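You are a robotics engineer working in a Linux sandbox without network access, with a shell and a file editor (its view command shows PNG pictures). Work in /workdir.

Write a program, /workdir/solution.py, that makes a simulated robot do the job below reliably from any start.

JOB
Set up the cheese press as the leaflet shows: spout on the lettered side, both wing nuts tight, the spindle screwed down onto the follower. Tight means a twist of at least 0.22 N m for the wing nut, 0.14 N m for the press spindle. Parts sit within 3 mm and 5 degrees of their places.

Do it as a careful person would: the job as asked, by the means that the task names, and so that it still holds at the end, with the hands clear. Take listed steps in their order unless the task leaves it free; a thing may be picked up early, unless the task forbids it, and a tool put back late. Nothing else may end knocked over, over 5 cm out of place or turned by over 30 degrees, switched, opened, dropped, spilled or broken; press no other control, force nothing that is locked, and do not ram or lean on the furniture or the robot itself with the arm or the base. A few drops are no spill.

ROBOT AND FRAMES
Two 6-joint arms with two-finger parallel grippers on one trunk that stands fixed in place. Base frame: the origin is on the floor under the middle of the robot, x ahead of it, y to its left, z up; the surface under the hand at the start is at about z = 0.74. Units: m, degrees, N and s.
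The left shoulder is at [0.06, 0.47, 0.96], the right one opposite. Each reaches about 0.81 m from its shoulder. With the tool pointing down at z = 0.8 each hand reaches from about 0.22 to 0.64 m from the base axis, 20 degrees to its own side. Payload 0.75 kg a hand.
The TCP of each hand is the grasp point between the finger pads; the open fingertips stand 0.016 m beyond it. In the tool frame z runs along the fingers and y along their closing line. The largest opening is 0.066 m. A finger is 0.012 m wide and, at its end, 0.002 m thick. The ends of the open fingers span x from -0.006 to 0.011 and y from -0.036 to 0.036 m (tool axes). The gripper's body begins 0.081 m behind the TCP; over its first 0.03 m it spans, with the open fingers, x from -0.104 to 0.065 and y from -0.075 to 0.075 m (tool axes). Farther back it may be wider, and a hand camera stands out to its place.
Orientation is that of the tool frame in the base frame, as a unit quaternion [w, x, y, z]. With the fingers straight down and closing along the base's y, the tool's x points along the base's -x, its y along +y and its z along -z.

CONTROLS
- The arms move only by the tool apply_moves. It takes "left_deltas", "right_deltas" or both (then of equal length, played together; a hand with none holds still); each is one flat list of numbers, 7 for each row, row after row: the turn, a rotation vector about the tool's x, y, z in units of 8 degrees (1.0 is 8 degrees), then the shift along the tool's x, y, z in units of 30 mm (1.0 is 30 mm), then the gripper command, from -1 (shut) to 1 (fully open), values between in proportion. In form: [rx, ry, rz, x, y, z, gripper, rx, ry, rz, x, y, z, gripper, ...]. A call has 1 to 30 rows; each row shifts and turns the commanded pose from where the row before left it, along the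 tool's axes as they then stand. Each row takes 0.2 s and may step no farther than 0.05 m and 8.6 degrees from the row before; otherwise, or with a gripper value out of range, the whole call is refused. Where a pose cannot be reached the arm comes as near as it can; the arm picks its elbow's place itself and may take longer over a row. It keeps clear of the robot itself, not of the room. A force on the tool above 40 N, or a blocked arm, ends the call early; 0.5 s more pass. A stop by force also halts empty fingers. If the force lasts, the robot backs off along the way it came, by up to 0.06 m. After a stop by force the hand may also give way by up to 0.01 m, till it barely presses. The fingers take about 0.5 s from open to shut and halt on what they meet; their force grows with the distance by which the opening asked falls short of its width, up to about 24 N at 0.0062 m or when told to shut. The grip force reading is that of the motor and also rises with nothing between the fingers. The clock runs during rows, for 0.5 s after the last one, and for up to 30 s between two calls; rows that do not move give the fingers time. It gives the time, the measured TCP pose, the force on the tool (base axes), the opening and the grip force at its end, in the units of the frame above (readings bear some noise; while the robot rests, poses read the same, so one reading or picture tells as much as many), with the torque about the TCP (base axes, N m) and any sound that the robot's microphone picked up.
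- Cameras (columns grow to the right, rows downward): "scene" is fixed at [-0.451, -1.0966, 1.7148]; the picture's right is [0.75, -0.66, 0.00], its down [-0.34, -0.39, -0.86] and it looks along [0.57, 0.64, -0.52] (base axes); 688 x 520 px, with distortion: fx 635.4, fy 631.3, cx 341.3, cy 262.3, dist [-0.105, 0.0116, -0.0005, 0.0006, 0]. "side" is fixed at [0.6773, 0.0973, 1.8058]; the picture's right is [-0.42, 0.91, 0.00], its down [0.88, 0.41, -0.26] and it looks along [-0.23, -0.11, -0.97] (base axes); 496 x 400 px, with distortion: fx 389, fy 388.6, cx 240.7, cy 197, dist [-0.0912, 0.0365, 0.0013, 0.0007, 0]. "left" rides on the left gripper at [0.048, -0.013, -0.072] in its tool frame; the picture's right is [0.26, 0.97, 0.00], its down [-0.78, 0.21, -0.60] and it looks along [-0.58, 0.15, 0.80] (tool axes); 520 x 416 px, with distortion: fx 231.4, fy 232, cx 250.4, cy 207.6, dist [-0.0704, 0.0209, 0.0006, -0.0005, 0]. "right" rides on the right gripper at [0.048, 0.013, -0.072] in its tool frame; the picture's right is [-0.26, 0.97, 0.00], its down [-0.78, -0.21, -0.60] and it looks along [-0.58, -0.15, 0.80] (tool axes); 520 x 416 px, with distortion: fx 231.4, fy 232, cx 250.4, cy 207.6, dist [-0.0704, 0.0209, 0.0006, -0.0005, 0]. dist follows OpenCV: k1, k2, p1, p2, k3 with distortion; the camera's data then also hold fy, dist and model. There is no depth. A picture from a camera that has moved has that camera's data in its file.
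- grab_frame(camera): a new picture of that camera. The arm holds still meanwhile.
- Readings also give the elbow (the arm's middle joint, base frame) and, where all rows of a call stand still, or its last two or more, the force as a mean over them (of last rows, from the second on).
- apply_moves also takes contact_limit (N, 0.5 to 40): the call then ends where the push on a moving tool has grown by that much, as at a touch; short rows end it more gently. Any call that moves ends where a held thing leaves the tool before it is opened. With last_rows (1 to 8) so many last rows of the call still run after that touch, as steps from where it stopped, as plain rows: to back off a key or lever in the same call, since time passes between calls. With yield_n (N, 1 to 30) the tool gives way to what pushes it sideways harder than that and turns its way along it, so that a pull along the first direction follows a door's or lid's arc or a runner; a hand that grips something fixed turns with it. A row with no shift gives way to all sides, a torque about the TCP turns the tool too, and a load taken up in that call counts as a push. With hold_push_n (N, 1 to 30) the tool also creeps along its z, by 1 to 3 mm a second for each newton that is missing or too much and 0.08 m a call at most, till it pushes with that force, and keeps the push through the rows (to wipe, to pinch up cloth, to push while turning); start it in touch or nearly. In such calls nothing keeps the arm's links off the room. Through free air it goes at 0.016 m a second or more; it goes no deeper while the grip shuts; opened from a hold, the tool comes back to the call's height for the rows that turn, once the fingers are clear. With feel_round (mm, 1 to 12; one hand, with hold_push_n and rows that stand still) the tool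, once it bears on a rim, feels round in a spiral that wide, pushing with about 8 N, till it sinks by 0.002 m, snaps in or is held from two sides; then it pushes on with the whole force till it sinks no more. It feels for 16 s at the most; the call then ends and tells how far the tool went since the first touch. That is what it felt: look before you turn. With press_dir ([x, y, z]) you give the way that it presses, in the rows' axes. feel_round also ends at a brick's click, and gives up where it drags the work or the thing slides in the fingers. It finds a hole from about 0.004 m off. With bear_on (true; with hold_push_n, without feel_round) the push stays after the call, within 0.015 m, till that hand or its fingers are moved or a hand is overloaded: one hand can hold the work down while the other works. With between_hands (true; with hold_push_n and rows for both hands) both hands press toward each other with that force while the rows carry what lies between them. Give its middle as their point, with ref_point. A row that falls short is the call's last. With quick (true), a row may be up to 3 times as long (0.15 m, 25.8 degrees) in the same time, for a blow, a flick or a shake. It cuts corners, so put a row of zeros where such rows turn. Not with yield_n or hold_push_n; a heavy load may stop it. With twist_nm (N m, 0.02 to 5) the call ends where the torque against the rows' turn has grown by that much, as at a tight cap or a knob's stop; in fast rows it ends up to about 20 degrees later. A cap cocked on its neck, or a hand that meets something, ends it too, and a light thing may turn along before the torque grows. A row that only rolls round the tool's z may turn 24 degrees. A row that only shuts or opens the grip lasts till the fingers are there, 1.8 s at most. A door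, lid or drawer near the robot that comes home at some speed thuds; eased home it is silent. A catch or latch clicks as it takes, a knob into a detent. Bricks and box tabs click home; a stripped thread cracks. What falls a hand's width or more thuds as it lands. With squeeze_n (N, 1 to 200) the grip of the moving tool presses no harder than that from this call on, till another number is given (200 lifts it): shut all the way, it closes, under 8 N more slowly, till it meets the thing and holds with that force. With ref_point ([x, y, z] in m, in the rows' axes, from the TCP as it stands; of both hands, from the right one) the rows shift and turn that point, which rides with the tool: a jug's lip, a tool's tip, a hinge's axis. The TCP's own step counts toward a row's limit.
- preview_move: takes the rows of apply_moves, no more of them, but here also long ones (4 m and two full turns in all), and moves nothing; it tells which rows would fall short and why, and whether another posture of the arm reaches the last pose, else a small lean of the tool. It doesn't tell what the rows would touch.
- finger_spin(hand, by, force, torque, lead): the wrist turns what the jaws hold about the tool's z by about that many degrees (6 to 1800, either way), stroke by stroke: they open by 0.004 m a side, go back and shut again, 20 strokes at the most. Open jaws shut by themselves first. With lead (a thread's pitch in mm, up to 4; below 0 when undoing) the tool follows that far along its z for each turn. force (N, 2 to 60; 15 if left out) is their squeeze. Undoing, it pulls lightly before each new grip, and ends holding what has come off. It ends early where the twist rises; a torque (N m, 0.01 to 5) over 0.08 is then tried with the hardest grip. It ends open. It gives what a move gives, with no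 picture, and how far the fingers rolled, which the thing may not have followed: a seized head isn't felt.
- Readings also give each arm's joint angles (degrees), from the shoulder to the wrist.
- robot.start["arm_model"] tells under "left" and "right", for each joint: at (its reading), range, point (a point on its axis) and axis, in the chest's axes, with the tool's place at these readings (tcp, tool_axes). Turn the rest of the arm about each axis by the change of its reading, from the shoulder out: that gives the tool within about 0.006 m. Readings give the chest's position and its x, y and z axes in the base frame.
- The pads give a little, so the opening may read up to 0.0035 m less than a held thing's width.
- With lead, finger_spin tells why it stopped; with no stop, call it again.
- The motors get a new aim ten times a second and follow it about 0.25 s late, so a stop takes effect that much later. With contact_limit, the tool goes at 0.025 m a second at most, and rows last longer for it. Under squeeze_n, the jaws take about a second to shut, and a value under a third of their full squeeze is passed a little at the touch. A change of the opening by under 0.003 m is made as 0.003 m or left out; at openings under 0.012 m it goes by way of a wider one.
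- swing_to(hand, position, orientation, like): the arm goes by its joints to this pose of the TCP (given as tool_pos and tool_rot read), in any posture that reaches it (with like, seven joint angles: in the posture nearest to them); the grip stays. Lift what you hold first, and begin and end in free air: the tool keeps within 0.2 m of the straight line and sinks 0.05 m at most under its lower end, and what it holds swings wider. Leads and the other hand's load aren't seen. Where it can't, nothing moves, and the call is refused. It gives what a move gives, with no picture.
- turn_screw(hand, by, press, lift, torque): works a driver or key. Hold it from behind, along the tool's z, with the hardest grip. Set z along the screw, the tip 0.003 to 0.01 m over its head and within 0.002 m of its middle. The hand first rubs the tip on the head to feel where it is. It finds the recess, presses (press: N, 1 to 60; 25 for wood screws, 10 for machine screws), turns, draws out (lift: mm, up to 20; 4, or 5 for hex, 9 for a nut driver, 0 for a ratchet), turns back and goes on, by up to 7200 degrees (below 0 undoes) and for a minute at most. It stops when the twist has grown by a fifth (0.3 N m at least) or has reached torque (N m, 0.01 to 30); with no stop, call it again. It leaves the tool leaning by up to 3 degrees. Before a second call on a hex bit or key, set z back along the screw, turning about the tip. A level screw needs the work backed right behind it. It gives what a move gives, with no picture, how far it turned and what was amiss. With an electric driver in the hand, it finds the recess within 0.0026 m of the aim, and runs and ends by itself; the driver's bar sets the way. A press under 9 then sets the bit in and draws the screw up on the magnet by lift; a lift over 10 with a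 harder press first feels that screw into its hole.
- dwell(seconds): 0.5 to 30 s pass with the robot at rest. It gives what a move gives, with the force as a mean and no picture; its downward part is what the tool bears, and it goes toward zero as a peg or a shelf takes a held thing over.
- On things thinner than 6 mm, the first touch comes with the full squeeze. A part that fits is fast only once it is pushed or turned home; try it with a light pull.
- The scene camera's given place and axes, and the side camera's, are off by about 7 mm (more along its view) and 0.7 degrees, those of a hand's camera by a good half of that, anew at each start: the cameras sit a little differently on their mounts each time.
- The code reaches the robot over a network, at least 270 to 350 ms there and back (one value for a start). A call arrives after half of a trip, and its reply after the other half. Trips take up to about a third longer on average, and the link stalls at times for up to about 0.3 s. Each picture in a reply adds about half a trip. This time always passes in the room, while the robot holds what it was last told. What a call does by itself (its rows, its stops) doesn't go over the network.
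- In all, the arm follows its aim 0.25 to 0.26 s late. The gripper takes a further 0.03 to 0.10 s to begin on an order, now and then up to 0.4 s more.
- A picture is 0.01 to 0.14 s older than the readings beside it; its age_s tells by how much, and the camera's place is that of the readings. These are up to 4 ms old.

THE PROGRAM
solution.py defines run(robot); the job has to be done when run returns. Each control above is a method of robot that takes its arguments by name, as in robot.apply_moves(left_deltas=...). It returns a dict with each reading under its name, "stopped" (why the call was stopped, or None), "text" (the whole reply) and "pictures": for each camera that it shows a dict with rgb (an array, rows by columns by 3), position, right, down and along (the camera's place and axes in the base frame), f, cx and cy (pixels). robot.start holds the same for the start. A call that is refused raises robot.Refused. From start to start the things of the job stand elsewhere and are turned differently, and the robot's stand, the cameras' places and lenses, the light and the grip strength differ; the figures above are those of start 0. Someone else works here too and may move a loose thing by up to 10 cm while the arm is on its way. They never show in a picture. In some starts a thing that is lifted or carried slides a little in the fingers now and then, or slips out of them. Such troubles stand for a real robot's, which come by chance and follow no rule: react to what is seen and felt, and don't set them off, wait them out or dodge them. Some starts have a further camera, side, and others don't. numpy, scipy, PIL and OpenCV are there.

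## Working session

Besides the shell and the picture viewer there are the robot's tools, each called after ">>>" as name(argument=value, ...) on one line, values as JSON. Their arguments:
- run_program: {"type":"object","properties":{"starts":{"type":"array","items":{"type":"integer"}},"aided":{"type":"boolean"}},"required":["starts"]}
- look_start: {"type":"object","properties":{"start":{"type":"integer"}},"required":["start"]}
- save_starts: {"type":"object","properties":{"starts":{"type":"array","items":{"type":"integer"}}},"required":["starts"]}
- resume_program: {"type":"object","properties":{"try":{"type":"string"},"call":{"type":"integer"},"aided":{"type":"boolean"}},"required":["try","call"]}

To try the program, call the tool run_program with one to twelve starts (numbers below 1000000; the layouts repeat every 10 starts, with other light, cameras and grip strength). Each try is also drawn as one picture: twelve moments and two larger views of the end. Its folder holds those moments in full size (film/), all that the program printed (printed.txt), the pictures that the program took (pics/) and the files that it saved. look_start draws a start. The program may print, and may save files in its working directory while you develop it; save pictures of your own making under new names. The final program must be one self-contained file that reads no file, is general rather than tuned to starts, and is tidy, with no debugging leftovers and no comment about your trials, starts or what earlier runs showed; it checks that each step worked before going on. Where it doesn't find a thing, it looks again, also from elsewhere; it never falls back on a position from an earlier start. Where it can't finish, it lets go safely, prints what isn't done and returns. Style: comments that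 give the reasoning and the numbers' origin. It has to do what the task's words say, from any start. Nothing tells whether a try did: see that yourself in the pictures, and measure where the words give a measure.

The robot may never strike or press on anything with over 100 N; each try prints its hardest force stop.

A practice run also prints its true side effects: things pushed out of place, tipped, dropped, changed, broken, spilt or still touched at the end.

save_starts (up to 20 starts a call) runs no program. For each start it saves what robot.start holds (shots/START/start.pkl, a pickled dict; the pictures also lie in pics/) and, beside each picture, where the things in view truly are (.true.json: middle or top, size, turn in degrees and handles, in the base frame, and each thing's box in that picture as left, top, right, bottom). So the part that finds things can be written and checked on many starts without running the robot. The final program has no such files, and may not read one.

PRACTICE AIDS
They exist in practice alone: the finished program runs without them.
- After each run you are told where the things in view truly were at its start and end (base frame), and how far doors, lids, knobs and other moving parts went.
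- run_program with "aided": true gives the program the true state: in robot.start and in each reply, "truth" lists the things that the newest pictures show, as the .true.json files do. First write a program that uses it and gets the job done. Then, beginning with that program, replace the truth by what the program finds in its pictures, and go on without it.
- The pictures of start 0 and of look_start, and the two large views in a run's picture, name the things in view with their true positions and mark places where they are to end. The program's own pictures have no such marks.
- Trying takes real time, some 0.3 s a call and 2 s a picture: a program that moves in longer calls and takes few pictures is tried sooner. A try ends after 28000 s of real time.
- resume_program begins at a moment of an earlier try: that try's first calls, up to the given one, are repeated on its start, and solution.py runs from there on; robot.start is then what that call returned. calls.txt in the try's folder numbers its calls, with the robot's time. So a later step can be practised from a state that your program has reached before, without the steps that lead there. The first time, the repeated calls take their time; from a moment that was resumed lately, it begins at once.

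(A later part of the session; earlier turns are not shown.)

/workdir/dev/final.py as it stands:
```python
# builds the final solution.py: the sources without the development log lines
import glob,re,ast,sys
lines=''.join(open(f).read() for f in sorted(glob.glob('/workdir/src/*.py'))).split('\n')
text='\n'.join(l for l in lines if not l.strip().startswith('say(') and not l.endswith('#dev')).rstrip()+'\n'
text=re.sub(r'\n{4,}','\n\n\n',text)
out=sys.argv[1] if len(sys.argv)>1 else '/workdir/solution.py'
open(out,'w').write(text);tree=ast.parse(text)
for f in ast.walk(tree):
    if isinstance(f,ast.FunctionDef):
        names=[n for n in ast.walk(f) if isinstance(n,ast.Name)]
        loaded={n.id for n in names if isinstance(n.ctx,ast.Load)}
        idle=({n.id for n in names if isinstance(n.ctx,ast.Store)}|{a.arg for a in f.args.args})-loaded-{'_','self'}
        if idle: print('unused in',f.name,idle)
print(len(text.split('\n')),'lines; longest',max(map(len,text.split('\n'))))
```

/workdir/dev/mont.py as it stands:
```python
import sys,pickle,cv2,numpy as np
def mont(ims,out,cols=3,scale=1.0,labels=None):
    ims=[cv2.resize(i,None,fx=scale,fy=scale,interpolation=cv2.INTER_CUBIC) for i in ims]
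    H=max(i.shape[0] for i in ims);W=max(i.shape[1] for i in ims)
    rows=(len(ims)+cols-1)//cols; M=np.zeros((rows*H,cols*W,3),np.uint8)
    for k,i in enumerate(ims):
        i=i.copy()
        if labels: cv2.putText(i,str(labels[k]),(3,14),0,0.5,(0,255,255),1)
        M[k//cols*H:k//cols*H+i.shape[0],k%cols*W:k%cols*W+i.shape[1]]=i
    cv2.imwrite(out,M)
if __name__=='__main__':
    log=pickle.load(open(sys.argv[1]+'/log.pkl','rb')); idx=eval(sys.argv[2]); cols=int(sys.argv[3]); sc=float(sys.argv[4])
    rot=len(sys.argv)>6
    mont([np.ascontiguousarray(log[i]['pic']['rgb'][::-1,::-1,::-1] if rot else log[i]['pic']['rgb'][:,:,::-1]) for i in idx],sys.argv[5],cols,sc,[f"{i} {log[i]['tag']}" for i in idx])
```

```bash
cd /workdir; cp -r src dev/src_029; python3 dev/final.py; python3 dev/lint.py; grep -n "traceback\|true(\|err(\|#dev" solution.py | head; sed -n 1,45p solution.py
```

```text
2349 lines; longest 136
"""Sets up the cheese press with two soft arms and their hand cameras."""
import contextlib
import functools
import itertools
from collections import namedtuple

import cv2
import numpy as np
from scipy.spatial import ConvexHull, cKDTree
from scipy.spatial.transform import Rotation

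# ---------------------------------------------------------------- geometry
# Poses are 4x4 matrices. A twist is a small shift (m) and turn (rad) in one 6-vector.

X, Y, Z = np.eye(3)
TABLE = 0.74
inv = np.linalg.inv
norm = np.linalg.norm


class Trouble(Exception):
    """A step did not work; the text says what was seen."""


def shift(*offset):
    pose = np.eye(4)
    pose[:3, 3] = np.ravel(offset)
    return pose


def turn(axis, degrees):
    pose = np.eye(4)
    pose[:3, :3] = cv2.Rodrigues(np.radians(degrees) * np.asarray(axis, float))[0]
    return pose


def raised(pose, height):
    return shift(0, 0, height) @ pose


def place(pose, points):
    return points @ pose[:3, :3].T + pose[:3, 3]


def nudged(pose, twist):
```

>>> run_program(starts=[83,84,85,86,87,88,89,90,91,92])

```text
start 83: the program ran to its end; ended at 2400 s after 1076 calls; force stops 0; side effects: none; picture: runs/029_start83/film.png
truly, at the start (base frame, m): cheese press base middle [0.537, -0.013, 0.843], turned -91.0 degrees; whey tray middle [0.379, 0.225, 0.75], turned -178.0 degrees; cheese mold middle [0.481, 0.414, 0.782], turned -151.0 degrees; wooden follower middle [0.711, 0.35, 0.762], turned 80.0 degrees; crossbar middle [0.308, -0.192, 0.75], turned 124.0 degrees; pillar tube middle [0.585, -0.231, 0.812], turned -89.0 degrees; press washer middle [0.473, -0.234, 0.762], turned -89.0 degrees; pillar tube middle [0.587, -0.301, 0.812], turned -89.0 degrees; press washer middle [0.475, -0.304, 0.762], turned -89.0 degrees; wing nut middle [0.456, -0.191, 0.749], turned -19.0 degrees; wing nut middle [0.663, -0.248, 0.749], turned 0.0 degrees; press spindle middle [0.609, -0.426, 0.754], turned -115.0 degrees; press parts board middle [0.532, -0.313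, 0.762], turned -89.0 degrees
truly, at the end (base frame, m): cheese press base middle [0.348, -0.038, 0.843], turned -33.0 degrees; whey tray middle [0.336, -0.056, 0.785], turned -33.0 degrees; cheese mold middle [0.348, -0.038, 0.821], turned 86.0 degrees; wooden follower middle [0.348, -0.038, 0.859], turned -27.0 degrees; crossbar middle [0.348, -0.039, 0.909], turned -33.0 degrees; pillar tube middle [0.428, -0.09, 0.837], turned -76.0 degrees; press washer middle [0.428, -0.089, 0.921], turned -136.0 degrees; pillar tube middle [0.269, 0.014, 0.837], turned -90.0 degrees; press washer middle [0.269, 0.014, 0.921], turned -128.0 degrees; wing nut middle [0.269, 0.014, 0.935], turned 109.0 degrees; wing nut middle [0.428, -0.09, 0.935], turned 119.0 degrees; press spindle middle [0.348, -0.039, 0.919], turned -67.0 degrees; press parts board middle [0.532, -0.313, 0.762], turned -89.0 degrees
Done: find the parts.
Done: read the lettering.
Done: bring the base within reach.
Done: set the tray in.
Done: set the mold in.
Done: set the follower in.
Done: bring the rods within reach.
Done: put tube 1 on.
Done: put tube 2 on.
Done: put the crossbar on.
Done: put washer 1 on.
Done: put washer 2 on.
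Done: screw wing nut 1 tight.
Done: screw wing nut 2 tight.
Done: screw the spindle down.
The cheese press is set up.

start 84: the program ran to its end; ended at 2260 s after 1057 calls; force stops 0; side effects: none; picture: runs/029_start84/film.png
truly, at the start (base frame, m): cheese press base middle [0.558, -0.011, 0.843], turned 79.0 degrees; whey tray middle [0.572, 0.209, 0.75], turned 90.0 degrees; cheese mold middle [0.396, 0.352, 0.782], turned -52.0 degrees; wooden follower middle [0.676, 0.401, 0.762], turned 146.0 degrees; crossbar middle [0.315, 0.024, 0.75], turned 124.0 degrees; pillar tube middle [0.585, -0.22, 0.812], turned -90.0 degrees; press washer middle [0.473, -0.22, 0.762], turned -90.0 degrees; pillar tube middle [0.585, -0.29, 0.812], turned -90.0 degrees; press washer middle [0.473, -0.29, 0.762], turned -90.0 degrees; wing nut middle [0.388, -0.262, 0.749], turned 80.0 degrees; wing nut middle [0.609, -0.448, 0.749], turned 102.0 degrees; press spindle middle [0.673, -0.207, 0.762], turned 64.0 degrees; press parts board middle [0.53, -0.3, 0.762], turned -90.0 degrees
truly, at the end (base frame, m): cheese press base middle [0.351, -0.033, 0.843], turned 143.0 degrees; whey tray middle [0.363, -0.015, 0.785], turned 145.0 degrees; cheese mold middle [0.351, -0.033, 0.821], turned 10.0 degrees; wooden follower middle [0.352, -0.033, 0.859], turned 78.0 degrees; crossbar middle [0.35, -0.033, 0.909], turned -36.0 degrees; pillar tube middle [0.275, 0.024, 0.837], turned -49.0 degrees; press washer middle [0.274, 0.024, 0.921], turned -41.0 degrees; pillar tube middle [0.427, -0.089, 0.837], turned -107.0 degrees; press washer middle [0.427, -0.089, 0.921], turned 62.0 degrees; wing nut middle [0.427, -0.089, 0.935], turned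 -171.0 degrees; wing nut middle [0.275, 0.024, 0.935], turned 87.0 degrees; press spindle middle [0.35, -0.033, 0.919], turned -174.0 degrees; press parts board middle [0.53, -0.301, 0.762], turned -90.0 degrees
Done: find the parts.
Done: read the lettering.
Done: bring the base within reach.
Done: set the tray in.
Done: set the mold in.
Trying again, since the follower is not where it was.
Done: set the follower in.
Done: bring the rods within reach.
Done: put tube 1 on.
Done: put tube 2 on.
Done: put the crossbar on.
Done: put washer 1 on.
Done: put washer 2 on.
Done: screw wing nut 1 tight.
Done: screw wing nut 2 tight.
Done: screw the spindle down.
The cheese press is set up.

start 85: the program ran to its end; ended at 2413 s after 1100 calls; force stops 0; side effects: none; picture: runs/029_start85/film.png
truly, at the start (base frame, m): cheese press base middle [0.571, 0.032, 0.843], turned -179.0 degrees; whey tray middle [0.389, 0.267, 0.75], turned -28.0 degrees; cheese mold middle [0.466, 0.469, 0.782], turned -2.0 degrees; wooden follower middle [0.614, 0.251, 0.762], turned 161.0 degrees; crossbar middle [0.372, 0.027, 0.75], turned -104.0 degrees; pillar tube middle [0.558, -0.228, 0.812], turned -101.0 degrees; press washer middle [0.447, -0.207, 0.762], turned -101.0 degrees; pillar tube middle [0.545, -0.297, 0.812], turned -101.0 degrees; press washer middle [0.435, -0.276, 0.762], turned -101.0 degrees; wing nut middle [0.409, -0.154, 0.749], turned -141.0 degrees; wing nut middle [0.645, -0.203, 0.749], turned 94.0 degrees; press spindle middle [0.455, -0.352, 0.772], turned 107.0 degrees; press parts board middle [0.489, -0.297, 0.762], turned -101.0 degrees
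truly, at the end (base frame, m): cheese press base middle [0.286, -0.106, 0.843], turned 91.0 degrees; whey tray middle [0.307, -0.104, 0.785], turned 91.0 degrees; cheese mold middle [0.286, -0.106, 0.821], turned -152.0 degrees; wooden follower middle [0.286, -0.106, 0.859], turned 130.0 degrees; crossbar middle [0.286, -0.106, 0.909], turned -90.0 degrees; pillar tube middle [0.286, -0.011, 0.837], turned -105.0 degrees; press washer middle [0.286, -0.011, 0.921], turned -106.0 degrees; pillar tube middle [0.287, -0.201, 0.837], turned -125.0 degrees; press washer middle [0.287, -0.201, 0.921], turned -47.0 degrees; wing nut middle [0.287, -0.201, 0.935], turned -167.0 degrees; wing nut middle [0.285, -0.011, 0.935], turned 101.0 degrees; press spindle middle [0.286, -0.106, 0.919], turned 115.0 degrees; press parts board middle [0.49, -0.297, 0.762], turned -101.0 degrees
Done: find the parts.
Done: read the lettering.
Done: bring the base within reach.
Done: set the tray in.
Done: set the mold in.
Done: set the follower in.
Done: bring the rods within reach.
Done: put tube 1 on.
Done: put tube 2 on.
Done: put the crossbar on.
Trying again, since the fingers closed to 0.0 mm on the washer.
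Done: put washer 1 on.
Done: put washer 2 on.
Done: screw wing nut 1 tight.
Trying again, since the fingers closed to 0.0 mm on the nut.
Trying again, since no grasp for the nut.
Trying again, since no grasp for the nut.
Done: screw wing nut 2 tight.
Trying again, since the spindle slipped out of the fingers.
Done: screw the spindle down.
The cheese press is set up.

start 86: the program ran to its end; ended at 1709 s after 790 calls; force stops 0; side effects: none; picture: runs/029_start86/film.png
truly, at the start (base frame, m): cheese press base middle [0.547, 0.009, 0.843], turned -90.0 degrees; whey tray middle [0.5, 0.284, 0.75], turned -93.0 degrees; cheese mold middle [0.458, 0.433, 0.782], turned 146.0 degrees; wooden follower middle [0.743, 0.368, 0.762], turned -85.0 degrees; crossbar middle [0.379, 0.051, 0.75], turned -106.0 degrees; pillar tube middle [0.524, -0.21, 0.812], turned -94.0 degrees; press washer middle [0.412, -0.203, 0.762], turned -94.0 degrees; pillar tube middle [0.52, -0.279, 0.812], turned -94.0 degrees; press washer middle [0.408, -0.272, 0.762], turned -94.0 degrees; wing nut middle [0.356, -0.416, 0.749], turned 89.0 degrees; wing nut middle [0.621, -0.389, 0.749], turned 61.0 degrees; press spindle middle [0.316, -0.319, 0.754], turned 147.0 degrees; press parts board middle [0.464, -0.286, 0.762], turned -94.0 degrees
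truly, at the end (base frame, m): cheese press base middle [0.342, -0.023, 0.843], turned -31.0 degrees; whey tray middle [0.33, -0.042, 0.785], turned -31.0 degrees; cheese mold middle [0.341, -0.022, 0.821], turned 178.0 degrees; wooden follower middle [0.342, -0.022, 0.859], turned 164.0 degrees; crossbar middle [0.342, -0.023, 0.91], turned 149.0 degrees; pillar tube middle [0.423, -0.072, 0.837], turned -109.0 degrees; press washer middle [0.423, -0.072, 0.922], turned -36.0 degrees; pillar tube middle [0.26, 0.027, 0.837], turned -96.0 degrees; press washer middle [0.261, 0.026, 0.922], turned -125.0 degrees; wing nut middle [0.204, 0.0, 0.751], turned -119.0 degrees; wing nut middle [0.621, -0.389, 0.749], turned 61.0 degrees; press spindle middle [0.316, -0.319, 0.754], turned 147.0 degrees; press parts board middle [0.464, -0.287, 0.762], turned -94.0 degrees
Done: find the parts.
Done: read the lettering.
Done: bring the base within reach.
Done: set the tray in.
Done: set the mold in.
Done: set the follower in.
Done: bring the rods within reach.
Done: put tube 1 on.
Done: put tube 2 on.
Done: put the crossbar on.
Done: put washer 1 on.
Done: put washer 2 on.
Trying again, since the nut is not on its thread.
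Trying again, since no grasp for the nut.
Trying again, since no grasp for the nut.
Trying again, since no grasp for the nut.
Stopped, since no grasp for the nut. Not done: screw wing nut 1 tight; screw wing nut 2 tight; screw the spindle down.

start 87: the program ran to its end; ended at 2458 s after 1126 calls; force stops 0; side effects: none; picture: runs/029_start87/film.png
truly, at the start (base frame, m): cheese press base middle [0.538, 0.017, 0.843], turned -84.0 degrees; whey tray middle [0.442, 0.289, 0.75], turned -100.0 degrees; cheese mold middle [0.449, 0.437, 0.782], turned 172.0 degrees; wooden follower middle [0.614, 0.288, 0.762], turned -39.0 degrees; crossbar middle [0.306, -0.015, 0.75], turned 138.0 degrees; pillar tube middle [0.585, -0.17, 0.812], turned -90.0 degrees; press washer middle [0.473, -0.17, 0.762], turned -90.0 degrees; pillar tube middle [0.585, -0.24, 0.812], turned -90.0 degrees; press washer middle [0.473, -0.24, 0.762], turned -90.0 degrees; wing nut middle [0.599, -0.394, 0.749], turned 134.0 degrees; wing nut middle [0.404, -0.328, 0.749], turned 95.0 degrees; press spindle middle [0.502, -0.388, 0.762], turned 106.0 degrees; press parts board middle [0.53, -0.25, 0.762], turned -90.0 degrees
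truly, at the end (base frame, m): cheese press base middle [0.343, -0.018, 0.843], turned -32.0 degrees; whey tray middle [0.331, -0.037, 0.785], turned -33.0 degrees; cheese mold middle [0.343, -0.018, 0.821], turned -151.0 degrees; wooden follower middle [0.345, -0.017, 0.859], turned -97.0 degrees; crossbar middle [0.343, -0.018, 0.909], turned -32.0 degrees; pillar tube middle [0.424, -0.068, 0.837], turned -81.0 degrees; press washer middle [0.423, -0.069, 0.921], turned 163.0 degrees; pillar tube middle [0.263, 0.032, 0.837], turned -75.0 degrees; press washer middle [0.262, 0.033, 0.921], turned -24.0 degrees; wing nut middle [0.424, -0.068, 0.935], turned 173.0 degrees; wing nut middle [0.263, 0.032, 0.935], turned 107.0 degrees; press spindle middle [0.343, -0.018, 0.919], turned -100.0 degrees; press parts board middle [0.53, -0.25, 0.762], turned -90.0 degrees
Done: find the parts.
Done: read the lettering.
Trying again, since the crossbar slipped out of the fingers.
Done: bring the base within reach.
Done: set the tray in.
Trying again, since the mold slipped out of the fingers.
Done: set the mold in.
Done: set the follower in.
Done: bring the rods within reach.
Done: put tube 1 on.
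Done: put tube 2 on.
Done: put the crossbar on.
Done: put washer 1 on.
Done: put washer 2 on.
Done: screw wing nut 1 tight.
Trying again, since the nut is not where it was.
Done: screw wing nut 2 tight.
Done: screw the spindle down.
The cheese press is set up.

start 88: the program ran to its end; ended at 2589 s after 1135 calls; force stops 0; side effects: none; picture: runs/029_start88/film.png
truly, at the start (base frame, m): cheese press base middle [0.538, -0.023, 0.843], turned -133.0 degrees; whey tray middle [0.285, 0.144, 0.75], turned 84.0 degrees; cheese mold middle [0.385, 0.406, 0.782], turned -129.0 degrees; wooden follower middle [0.587, 0.329, 0.762], turned -27.0 degrees; crossbar middle [0.347, -0.095, 0.75], turned 88.0 degrees; pillar tube middle [0.598, -0.216, 0.812], turned -89.0 degrees; press washer middle [0.486, -0.218, 0.762], turned -89.0 degrees; pillar tube middle [0.599, -0.286, 0.812], turned -89.0 degrees; press washer middle [0.487, -0.288, 0.762], turned -89.0 degrees; wing nut middle [0.488, -0.465, 0.749], turned -62.0 degrees; wing nut middle [0.48, -0.399, 0.759], turned -164.0 degrees; press spindle middle [0.653, -0.303, 0.762], turned 142.0 degrees; press parts board middle [0.545, -0.297, 0.762], turned -89.0 degrees
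truly, at the end (base frame, m): cheese press base middle [0.354, -0.039, 0.843], turned 144.0 degrees; whey tray middle [0.366, -0.021, 0.785], turned 144.0 degrees; cheese mold middle [0.353, -0.039, 0.821], turned -73.0 degrees; wooden follower middle [0.353, -0.04, 0.859], turned 176.0 degrees; crossbar middle [0.354, -0.039, 0.909], turned -36.0 degrees; pillar tube middle [0.276, 0.017, 0.837], turned -39.0 degrees; press washer middle [0.277, 0.017, 0.921], turned -25.0 degrees; pillar tube middle [0.431, -0.094, 0.837], turned -122.0 degrees; press washer middle [0.43, -0.094, 0.921], turned 34.0 degrees; wing nut middle [0.276, 0.017, 0.935], turned 160.0 degrees; wing nut middle [0.431, -0.095, 0.935], turned 162.0 degrees; press spindle middle [0.354, -0.039, 0.919], turned -176.0 degrees; press parts board middle [0.545, -0.296, 0.762], turned -89.0 degrees
Done: find the parts.
Done: read the lettering.
Done: bring the base within reach.
Done: set the tray in.
Done: set the mold in.
Done: set the follower in.
Done: bring the rods within reach.
Done: put tube 1 on.
Done: put tube 2 on.
Trying again, since the crossbar is not where it was.
Done: put the crossbar on.
Done: put washer 1 on.
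Done: put washer 2 on.
Done: screw wing nut 1 tight.
Trying again, since the nut slipped out of the fingers.
Done: screw wing nut 2 tight.
Trying again, since no free way for the left hand.
Trying again, since no free way for the left hand.
Trying again, since no free way for the left hand.
Done: screw the spindle down.
The cheese press is set up.

start 89: the program ran to its end; ended at 2647 s after 1167 calls; force stops 0; side effects: none; picture: runs/029_start89/film.png
truly, at the start (base frame, m): cheese press base middle [0.563, -0.025, 0.843], turned -99.0 degrees; whey tray middle [0.442, 0.201, 0.75], turned -95.0 degrees; cheese mold middle [0.466, 0.391, 0.782], turned -44.0 degrees; wooden follower middle [0.603, 0.363, 0.762], turned 76.0 degrees; crossbar middle [0.328, -0.036, 0.75], turned -73.0 degrees; pillar tube middle [0.603, -0.209, 0.812], turned -88.0 degrees; press washer middle [0.491, -0.213, 0.762], turned -88.0 degrees; pillar tube middle [0.605, -0.279, 0.812], turned -88.0 degrees; press washer middle [0.494, -0.283, 0.762], turned -88.0 degrees; wing nut middle [0.488, -0.451, 0.749], turned 88.0 degrees; wing nut middle [0.574, -0.416, 0.748], turned 30.0 degrees; press spindle middle [0.694, -0.274, 0.754], turned 0.0 degrees; press parts board middle [0.551, -0.291, 0.762], turned -88.0 degrees
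truly, at the end (base frame, m): cheese press base middle [0.356, -0.042, 0.843], turned -31.0 degrees; whey tray middle [0.344, -0.061, 0.785], turned -30.0 degrees; cheese mold middle [0.356, -0.042, 0.821], turned 3.0 degrees; wooden follower middle [0.355, -0.041, 0.859], turned -88.0 degrees; crossbar middle [0.355, -0.043, 0.909], turned -31.0 degrees; pillar tube middle [0.437, -0.091, 0.837], turned -64.0 degrees; press washer middle [0.436, -0.091, 0.921], turned -146.0 degrees; pillar tube middle [0.274, 0.006, 0.837], turned -72.0 degrees; press washer middle [0.274, 0.006, 0.921], turned -125.0 degrees; wing nut middle [0.274, 0.006, 0.935], turned 94.0 degrees; wing nut middle [0.437, -0.091, 0.935], turned -176.0 degrees; press spindle middle [0.355, -0.043, 0.919], turned 11.0 degrees; press parts board middle [0.548, -0.291, 0.762], turned -87.0 degrees
Done: find the parts.
Done: read the lettering.
Done: bring the base within reach.
Done: set the tray in.
Done: set the mold in.
Done: set the follower in.
Done: bring the rods within reach.
Done: put tube 1 on.
Done: put tube 2 on.
Done: put the crossbar on.
Done: put washer 1 on.
Trying again, since the fingers closed to 0.0 mm on the washer.
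Done: put washer 2 on.
Done: screw wing nut 1 tight.
Done: screw wing nut 2 tight.
Done: screw the spindle down.
The cheese press is set up.

start 90: the program ran to its end; ended at 2299 s after 1028 calls; force stops 0; side effects: none; picture: runs/029_start90/film.png
truly, at the start (base frame, m): cheese press base middle [0.55, 0.002, 0.843], turned -94.0 degrees; whey tray middle [0.504, 0.221, 0.75], turned -88.0 degrees; cheese mold middle [0.46, 0.389, 0.782], turned 69.0 degrees; wooden follower middle [0.605, 0.375, 0.762], turned -88.0 degrees; crossbar middle [0.355, 0.015, 0.75], turned 49.0 degrees; pillar tube middle [0.585, -0.22, 0.812], turned -90.0 degrees; press washer middle [0.473, -0.22, 0.762], turned -90.0 degrees; pillar tube middle [0.585, -0.29, 0.812], turned -90.0 degrees; press washer middle [0.473, -0.29, 0.762], turned -90.0 degrees; wing nut middle [0.663, -0.318, 0.749], turned -20.0 degrees; wing nut middle [0.4, -0.378, 0.749], turned 153.0 degrees; press spindle middle [0.639, -0.195, 0.772], turned -65.0 degrees; press parts board middle [0.53, -0.3, 0.762], turned -90.0 degrees
truly, at the end (base frame, m): cheese press base middle [0.36, -0.051, 0.843], turned -34.0 degrees; whey tray middle [0.348, -0.069, 0.785], turned -33.0 degrees; cheese mold middle [0.36, -0.05, 0.821], turned 110.0 degrees; wooden follower middle [0.359, -0.05, 0.859], turned 122.0 degrees; crossbar middle [0.36, -0.051, 0.909], turned -34.0 degrees; pillar tube middle [0.439, -0.103, 0.837], turned -101.0 degrees; press washer middle [0.438, -0.103, 0.921], turned 39.0 degrees; pillar tube middle [0.281, 0.002, 0.837], turned -89.0 degrees; press washer middle [0.28, 0.002, 0.921], turned 66.0 degrees; wing nut middle [0.439, -0.103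, 0.935], turned -178.0 degrees; wing nut middle [0.281, 0.002, 0.935], turned 106.0 degrees; press spindle middle [0.36, -0.051, 0.919], turned 115.0 degrees; press parts board middle [0.529, -0.3, 0.762], turned -90.0 degrees
Done: find the parts.
Done: read the lettering.
Done: bring the base within reach.
Done: set the tray in.
Done: set the mold in.
Trying again, since the follower is not where it was.
Done: set the follower in.
Done: bring the rods within reach.
Done: put tube 1 on.
Done: put tube 2 on.
Done: put the crossbar on.
Done: put washer 1 on.
Done: put washer 2 on.
Done: screw wing nut 1 tight.
Done: screw wing nut 2 tight.
Done: screw the spindle down.
The cheese press is set up.

start 91: the program ran to its end; ended at 2326 s after 1050 calls; force stops 0; side effects: none; picture: runs/029_start91/film.png
truly, at the start (base frame, m): cheese press base middle [0.53, -0.023, 0.843], turned 154.0 degrees; whey tray middle [0.571, 0.201, 0.75], turned -88.0 degrees; cheese mold middle [0.315, 0.216, 0.782], turned 128.0 degrees; wooden follower middle [0.619, 0.355, 0.762], turned 91.0 degrees; crossbar middle [0.3, -0.079, 0.75], turned 102.0 degrees; pillar tube middle [0.601, -0.25, 0.812], turned -94.0 degrees; press washer middle [0.49, -0.242, 0.762], turned -94.0 degrees; pillar tube middle [0.597, -0.319, 0.812], turned -94.0 degrees; press washer middle [0.485, -0.312, 0.762], turned -94.0 degrees; wing nut middle [0.605, -0.435, 0.759], turned -11.0 degrees; wing nut middle [0.403, -0.24, 0.749], turned -109.0 degrees; press spindle middle [0.4, -0.396, 0.762], turned -95.0 degrees; press parts board middle [0.541, -0.326, 0.762], turned -94.0 degrees
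truly, at the end (base frame, m): cheese press base middle [0.351, -0.036, 0.843], turned 146.0 degrees; whey tray middle [0.364, -0.018, 0.785], turned 146.0 degrees; cheese mold middle [0.352, -0.036, 0.821], turned -133.0 degrees; wooden follower middle [0.353, -0.037, 0.859], turned 26.0 degrees; crossbar middle [0.351, -0.035, 0.909], turned -34.0 degrees; pillar tube middle [0.273, 0.018, 0.837], turned -36.0 degrees; press washer middle [0.273, 0.018, 0.921], turned -40.0 degrees; pillar tube middle [0.43, -0.089, 0.837], turned -114.0 degrees; press washer middle [0.43, -0.089, 0.921], turned -46.0 degrees; wing nut middle [0.273, 0.018, 0.935], turned 115.0 degrees; wing nut middle [0.43, -0.09, 0.935], turned 170.0 degrees; press spindle middle [0.351, -0.035, 0.919], turned -100.0 degrees; press parts board middle [0.538, -0.326, 0.762], turned -94.0 degrees
Done: find the parts.
Done: read the lettering.
Done: bring the base within reach.
Done: set the tray in.
Done: set the mold in.
Done: set the follower in.
Done: bring the rods within reach.
Done: put tube 1 on.
Done: put tube 2 on.
Done: put the crossbar on.
Done: put washer 1 on.
Done: put washer 2 on.
Done: screw wing nut 1 tight.
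Trying again, since no free way for the left hand.
Done: screw wing nut 2 tight.
Done: screw the spindle down.
The cheese press is set up.

start 92: the program ran to its end; ended at 2840 s after 1254 calls; force stops 0; side effects: none; picture: runs/029_start92/film.png
truly, at the start (base frame, m): cheese press base middle [0.539, -0.033, 0.843], turned -90.0 degrees; whey tray middle [0.357, 0.192, 0.75], turned -101.0 degrees; cheese mold middle [0.44, 0.388, 0.782], turned -68.0 degrees; wooden follower middle [0.671, 0.31, 0.762], turned 50.0 degrees; crossbar middle [0.37, -0.021, 0.75], turned -86.0 degrees; pillar tube middle [0.567, -0.215, 0.812], turned -93.0 degrees; press washer middle [0.456, -0.209, 0.762], turned -93.0 degrees; pillar tube middle [0.564, -0.285, 0.812], turned -93.0 degrees; press washer middle [0.452, -0.279, 0.762], turned -93.0 degrees; wing nut middle [0.367, -0.292, 0.749], turned 97.0 degrees; wing nut middle [0.544, -0.472, 0.749], turned -160.0 degrees; press spindle middle [0.684, -0.16, 0.762], turned -162.0 degrees; press parts board middle [0.508, -0.292, 0.762], turned -93.0 degrees
truly, at the end (base frame, m): cheese press base middle [0.351, -0.042, 0.843], turned 144.0 degrees; whey tray middle [0.362, -0.024, 0.785], turned 144.0 degrees; cheese mold middle [0.35, -0.042, 0.821], turned -20.0 degrees; wooden follower middle [0.35, -0.04, 0.859], turned -40.0 degrees; crossbar middle [0.35, -0.042, 0.909], turned 144.0 degrees; pillar tube middle [0.274, 0.015, 0.837], turned -72.0 degrees; press washer middle [0.274, 0.014, 0.921], turned -106.0 degrees; pillar tube middle [0.427, -0.098, 0.837], turned -120.0 degrees; press washer middle [0.426, -0.097, 0.921], turned -137.0 degrees; wing nut middle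 [0.427, -0.098, 0.935], turned 178.0 degrees; wing nut middle [0.274, 0.015, 0.935], turned 114.0 degrees; press spindle middle [0.35, -0.042, 0.92], turned -114.0 degrees; press parts board middle [0.507, -0.293, 0.762], turned -93.0 degrees
Done: find the parts.
Done: read the lettering.
Trying again, since the crossbar slipped out of the fingers.
Trying again, since the crossbar is not where it was.
Done: bring the base within reach.
Done: set the tray in.
Done: set the mold in.
Done: set the follower in.
Done: bring the rods within reach.
Done: put tube 1 on.
Done: put tube 2 on.
Done: put the crossbar on.
Done: put washer 1 on.
Done: put washer 2 on.
Done: screw wing nut 1 tight.
Done: screw wing nut 2 tight.
Trying again, since the spindle is nowhere to be seen.
Trying again, since no grasp for the spindle.
Trying again, since no grasp for the spindle.
Done: screw the spindle down.
The cheese press is set up.
```

```bash
cd /workdir; cp solution.py dev/solution_029.py; ls runs/029_start86 runs/029_start86/film; tail -40 runs/029_start92/calls.txt | cut -c1-200
```

```text
runs/029_start86:
calls.txt
film
film.png
pics
printed.txt
solution.py

runs/029_start86/film:
00_0s.png
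01_46s.png
02_128s.png
03_194s.png
04_285s.png
05_411s.png
06_568s.png
07_781s.png
08_1068s.png
09_1252s.png
10_1464s.png
11_1709s.png
1215 2748.3 s apply_moves
1216 2748.7 s grab_frame
1217 2750.9 s apply_moves
1218 2752.8 s apply_moves
1219 2754.5 s apply_moves
1220 2755.8 s apply_moves
1221 2765.5 s apply_moves
1222 2768.0 s apply_moves
1223 2769.3 s apply_moves
1224 2772.2 s apply_moves
1225 2772.5 s grab_frame
1226 2774.9 s apply_moves
1227 2776.6 s apply_moves
1228 2778.3 s apply_moves
1229 2779.6 s apply_moves
1230 2788.9 s apply_moves
1231 2791.3 s apply_moves
1232 2792.7 s apply_moves
1233 2795.7 s apply_moves
1234 2796.0 s grab_frame
1235 2798.2 s apply_moves
1236 2799.9 s apply_moves
1237 2801.6 s apply_moves
1238 2802.9 s apply_moves
1239 2804.3 s apply_moves
1240 2805.4 s apply_moves
1241 2806.5 s apply_moves
1242 2807.6 s apply_moves
1243 2808.7 s apply_moves
1244 2809.8 s apply_moves
1245 2811.1 s apply_moves
1246 2813.2 s apply_moves
1247 2814.3 s apply_moves
1248 2814.7 s grab_frame
1249 2823.6 s apply_moves
1250 2823.9 s grab_frame
1251 2824.9 s grab_frame
1252 2832.4 s apply_moves
1253 2833.5 s apply_moves
1254 2839.9 s apply_moves
```

View /workdir/runs/029_start86/film.png

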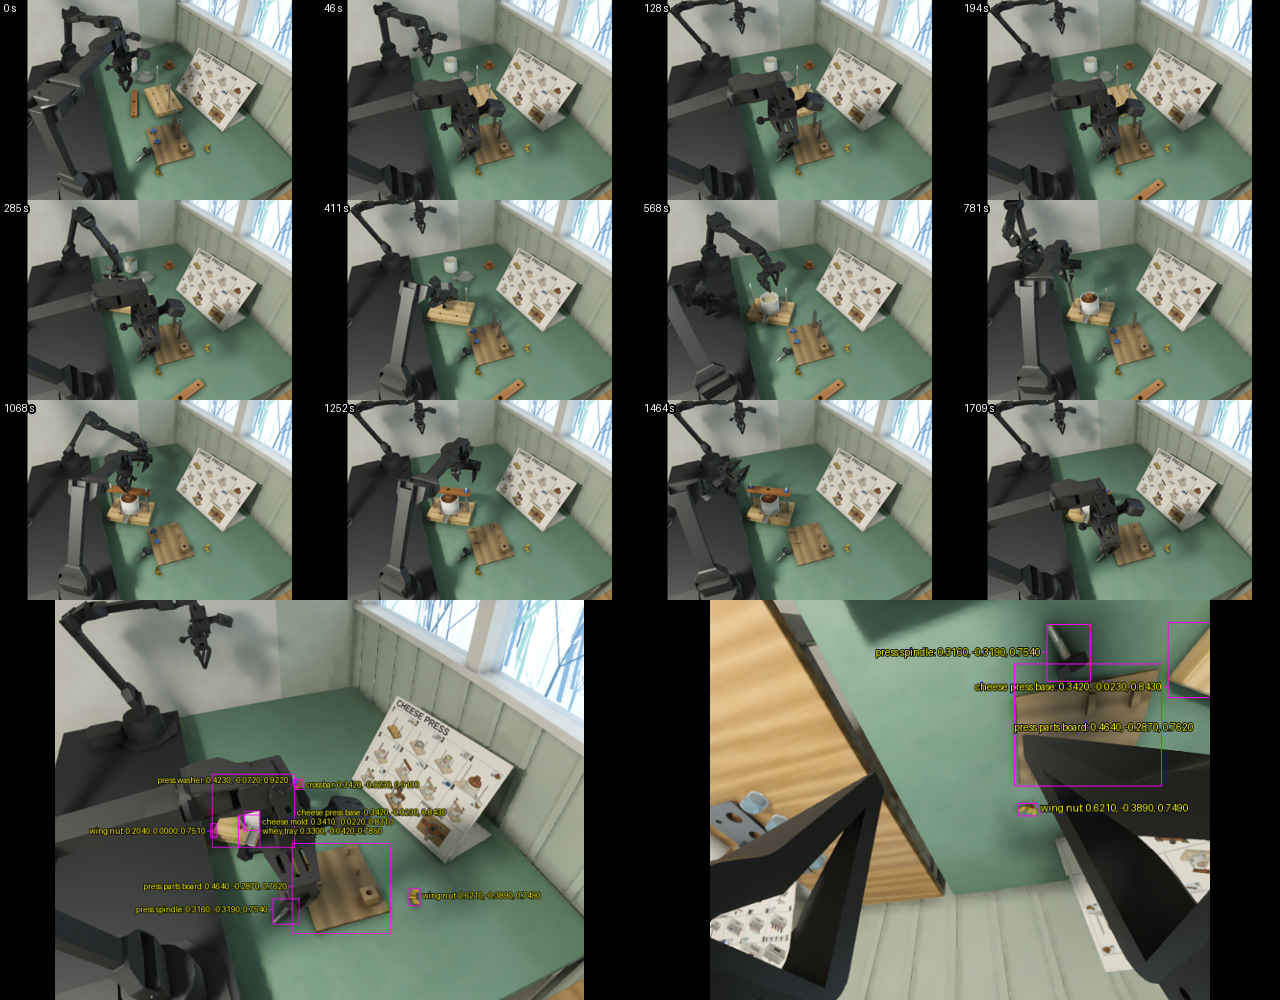

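```bash
cd /workdir/dev; ls ../runs/029_start86/pics | grep png | tail -45 | tr '\n' ' '; cat > pv.py <<'E'
# pv.py run a b cols scale: raw pictures between two calls
import sys,glob,cv2,os
from mont import mont
run,a,b,cols,sc=sys.argv[1],*map(int,sys.argv[2:5]),float(sys.argv[5]);ims=[]
F=sorted(glob.glob(f'/workdir/runs/{run}*/pics/*.png'),key=lambda f:int(os.path.basename(f).split('_')[0]))
calls=[int(l.split()[0]) for l in open(glob.glob(f'/workdir/runs/{run}*/calls.txt')[0]) if 'grab_frame' in l];F=F[len(F)-len(calls):]
for c,f in zip(calls,F):
    if a<=c<=b: im=cv2.resize(cv2.imread(f),None,fx=sc,fy=sc,interpolation=cv2.INTER_AREA);cv2.putText(im,f'{c} {f.split("_")[-1][0]}',(3,14),0,.5,(0,255,255),1);ims.append(im)
print(len(ims));mont(ims,'/workdir/v/p.png',cols,1)
E
grep grab ../runs/029_start86/calls.txt | tail -42 | awk '{printf "%s(%d) ",$1,$2}'; python3 - <<'E'
import cv2,glob
from mont import mont
ims=[]
for s in (83,84,85,87,88,89,90,91,92):
    F=sorted(glob.glob(f'/workdir/runs/029_start{s}/pics/*left.png'),key=lambda f:int(f.split('/')[-1].split('_')[0]));im=cv2.imread(F[-1]);cv2.putText(im,str(s),(4,20),0,.7,(0,255,255),2);ims.append(im)
mont(ims,'/workdir/v/e.png',3,.85)
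E
```

```text
708_right.png 709_left.png 712_right.png 713_left.png 716_right.png 717_left.png 719_right.png 720_left.png 723_right.png 724_left.png 727_right.png 728_left.png 731_right.png 732_left.png 735_right.png 736_left.png 742_right.png 743_left.png 773_right.png 774_left.png 783_right.png 785_right.png 787_right.png 789_right.png 791_right.png 793_right.png 796_left.png 798_left.png 802_left.png 804_left.png 806_left.png 808_left.png 810_left.png 812_left.png 814_left.png 816_left.png 818_left.png 820_left.png 822_left.png 824_right.png 827_right.png 829_right.png 834_left.png 839_right.png 844_left.png 661(1357) 664(1362) 665(1363) 667(1367) 668(1368) 671(1372) 672(1373) 675(1378) 676(1379) 679(1383) 680(1384) 683(1389) 684(1390) 689(1397) 690(1397) 720(1451) 721(1452) 729(1474) 731(1483) 733(1487) 735(1497) 737(1502) 739(1512) 742(1523) 744(1531) 747(1542) 749(1548) 751(1555) 753(1559) 755(1564) 757(1569) 759(1573) 761(1577) 763(1581) 765(1585) 767(1590) 769(1598) 772(1608) 774(1613) 778(1636) 783(1665) 788(1694) 
```

View /workdir/v/e.png

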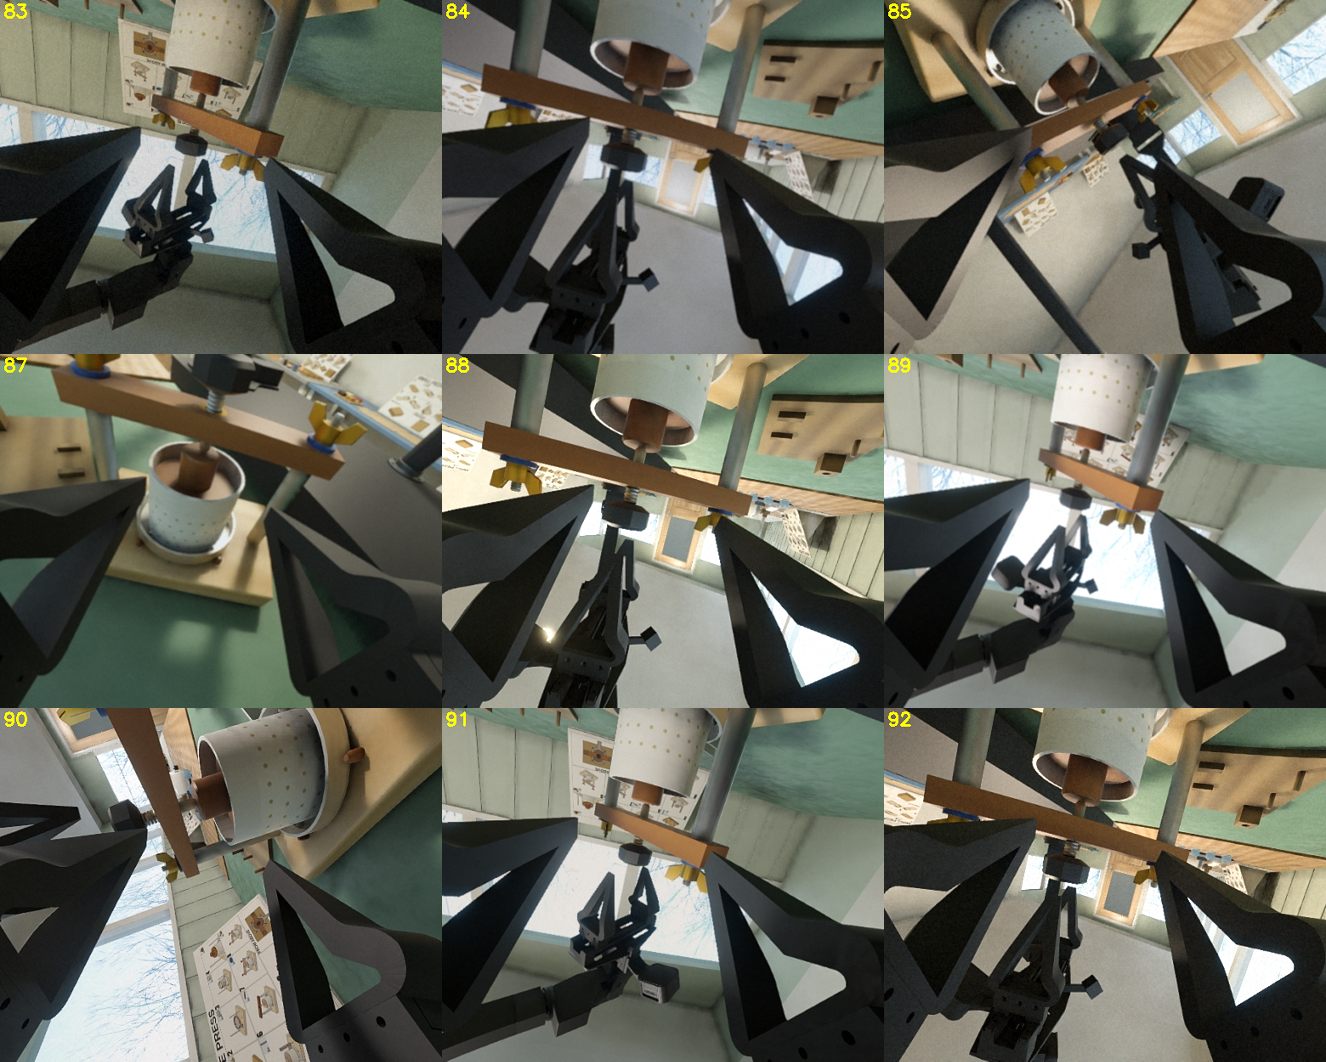

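```bash
cd /workdir/dev; python3 pv.py 029_start86 671 733 4 0.75
```

```text
15
```

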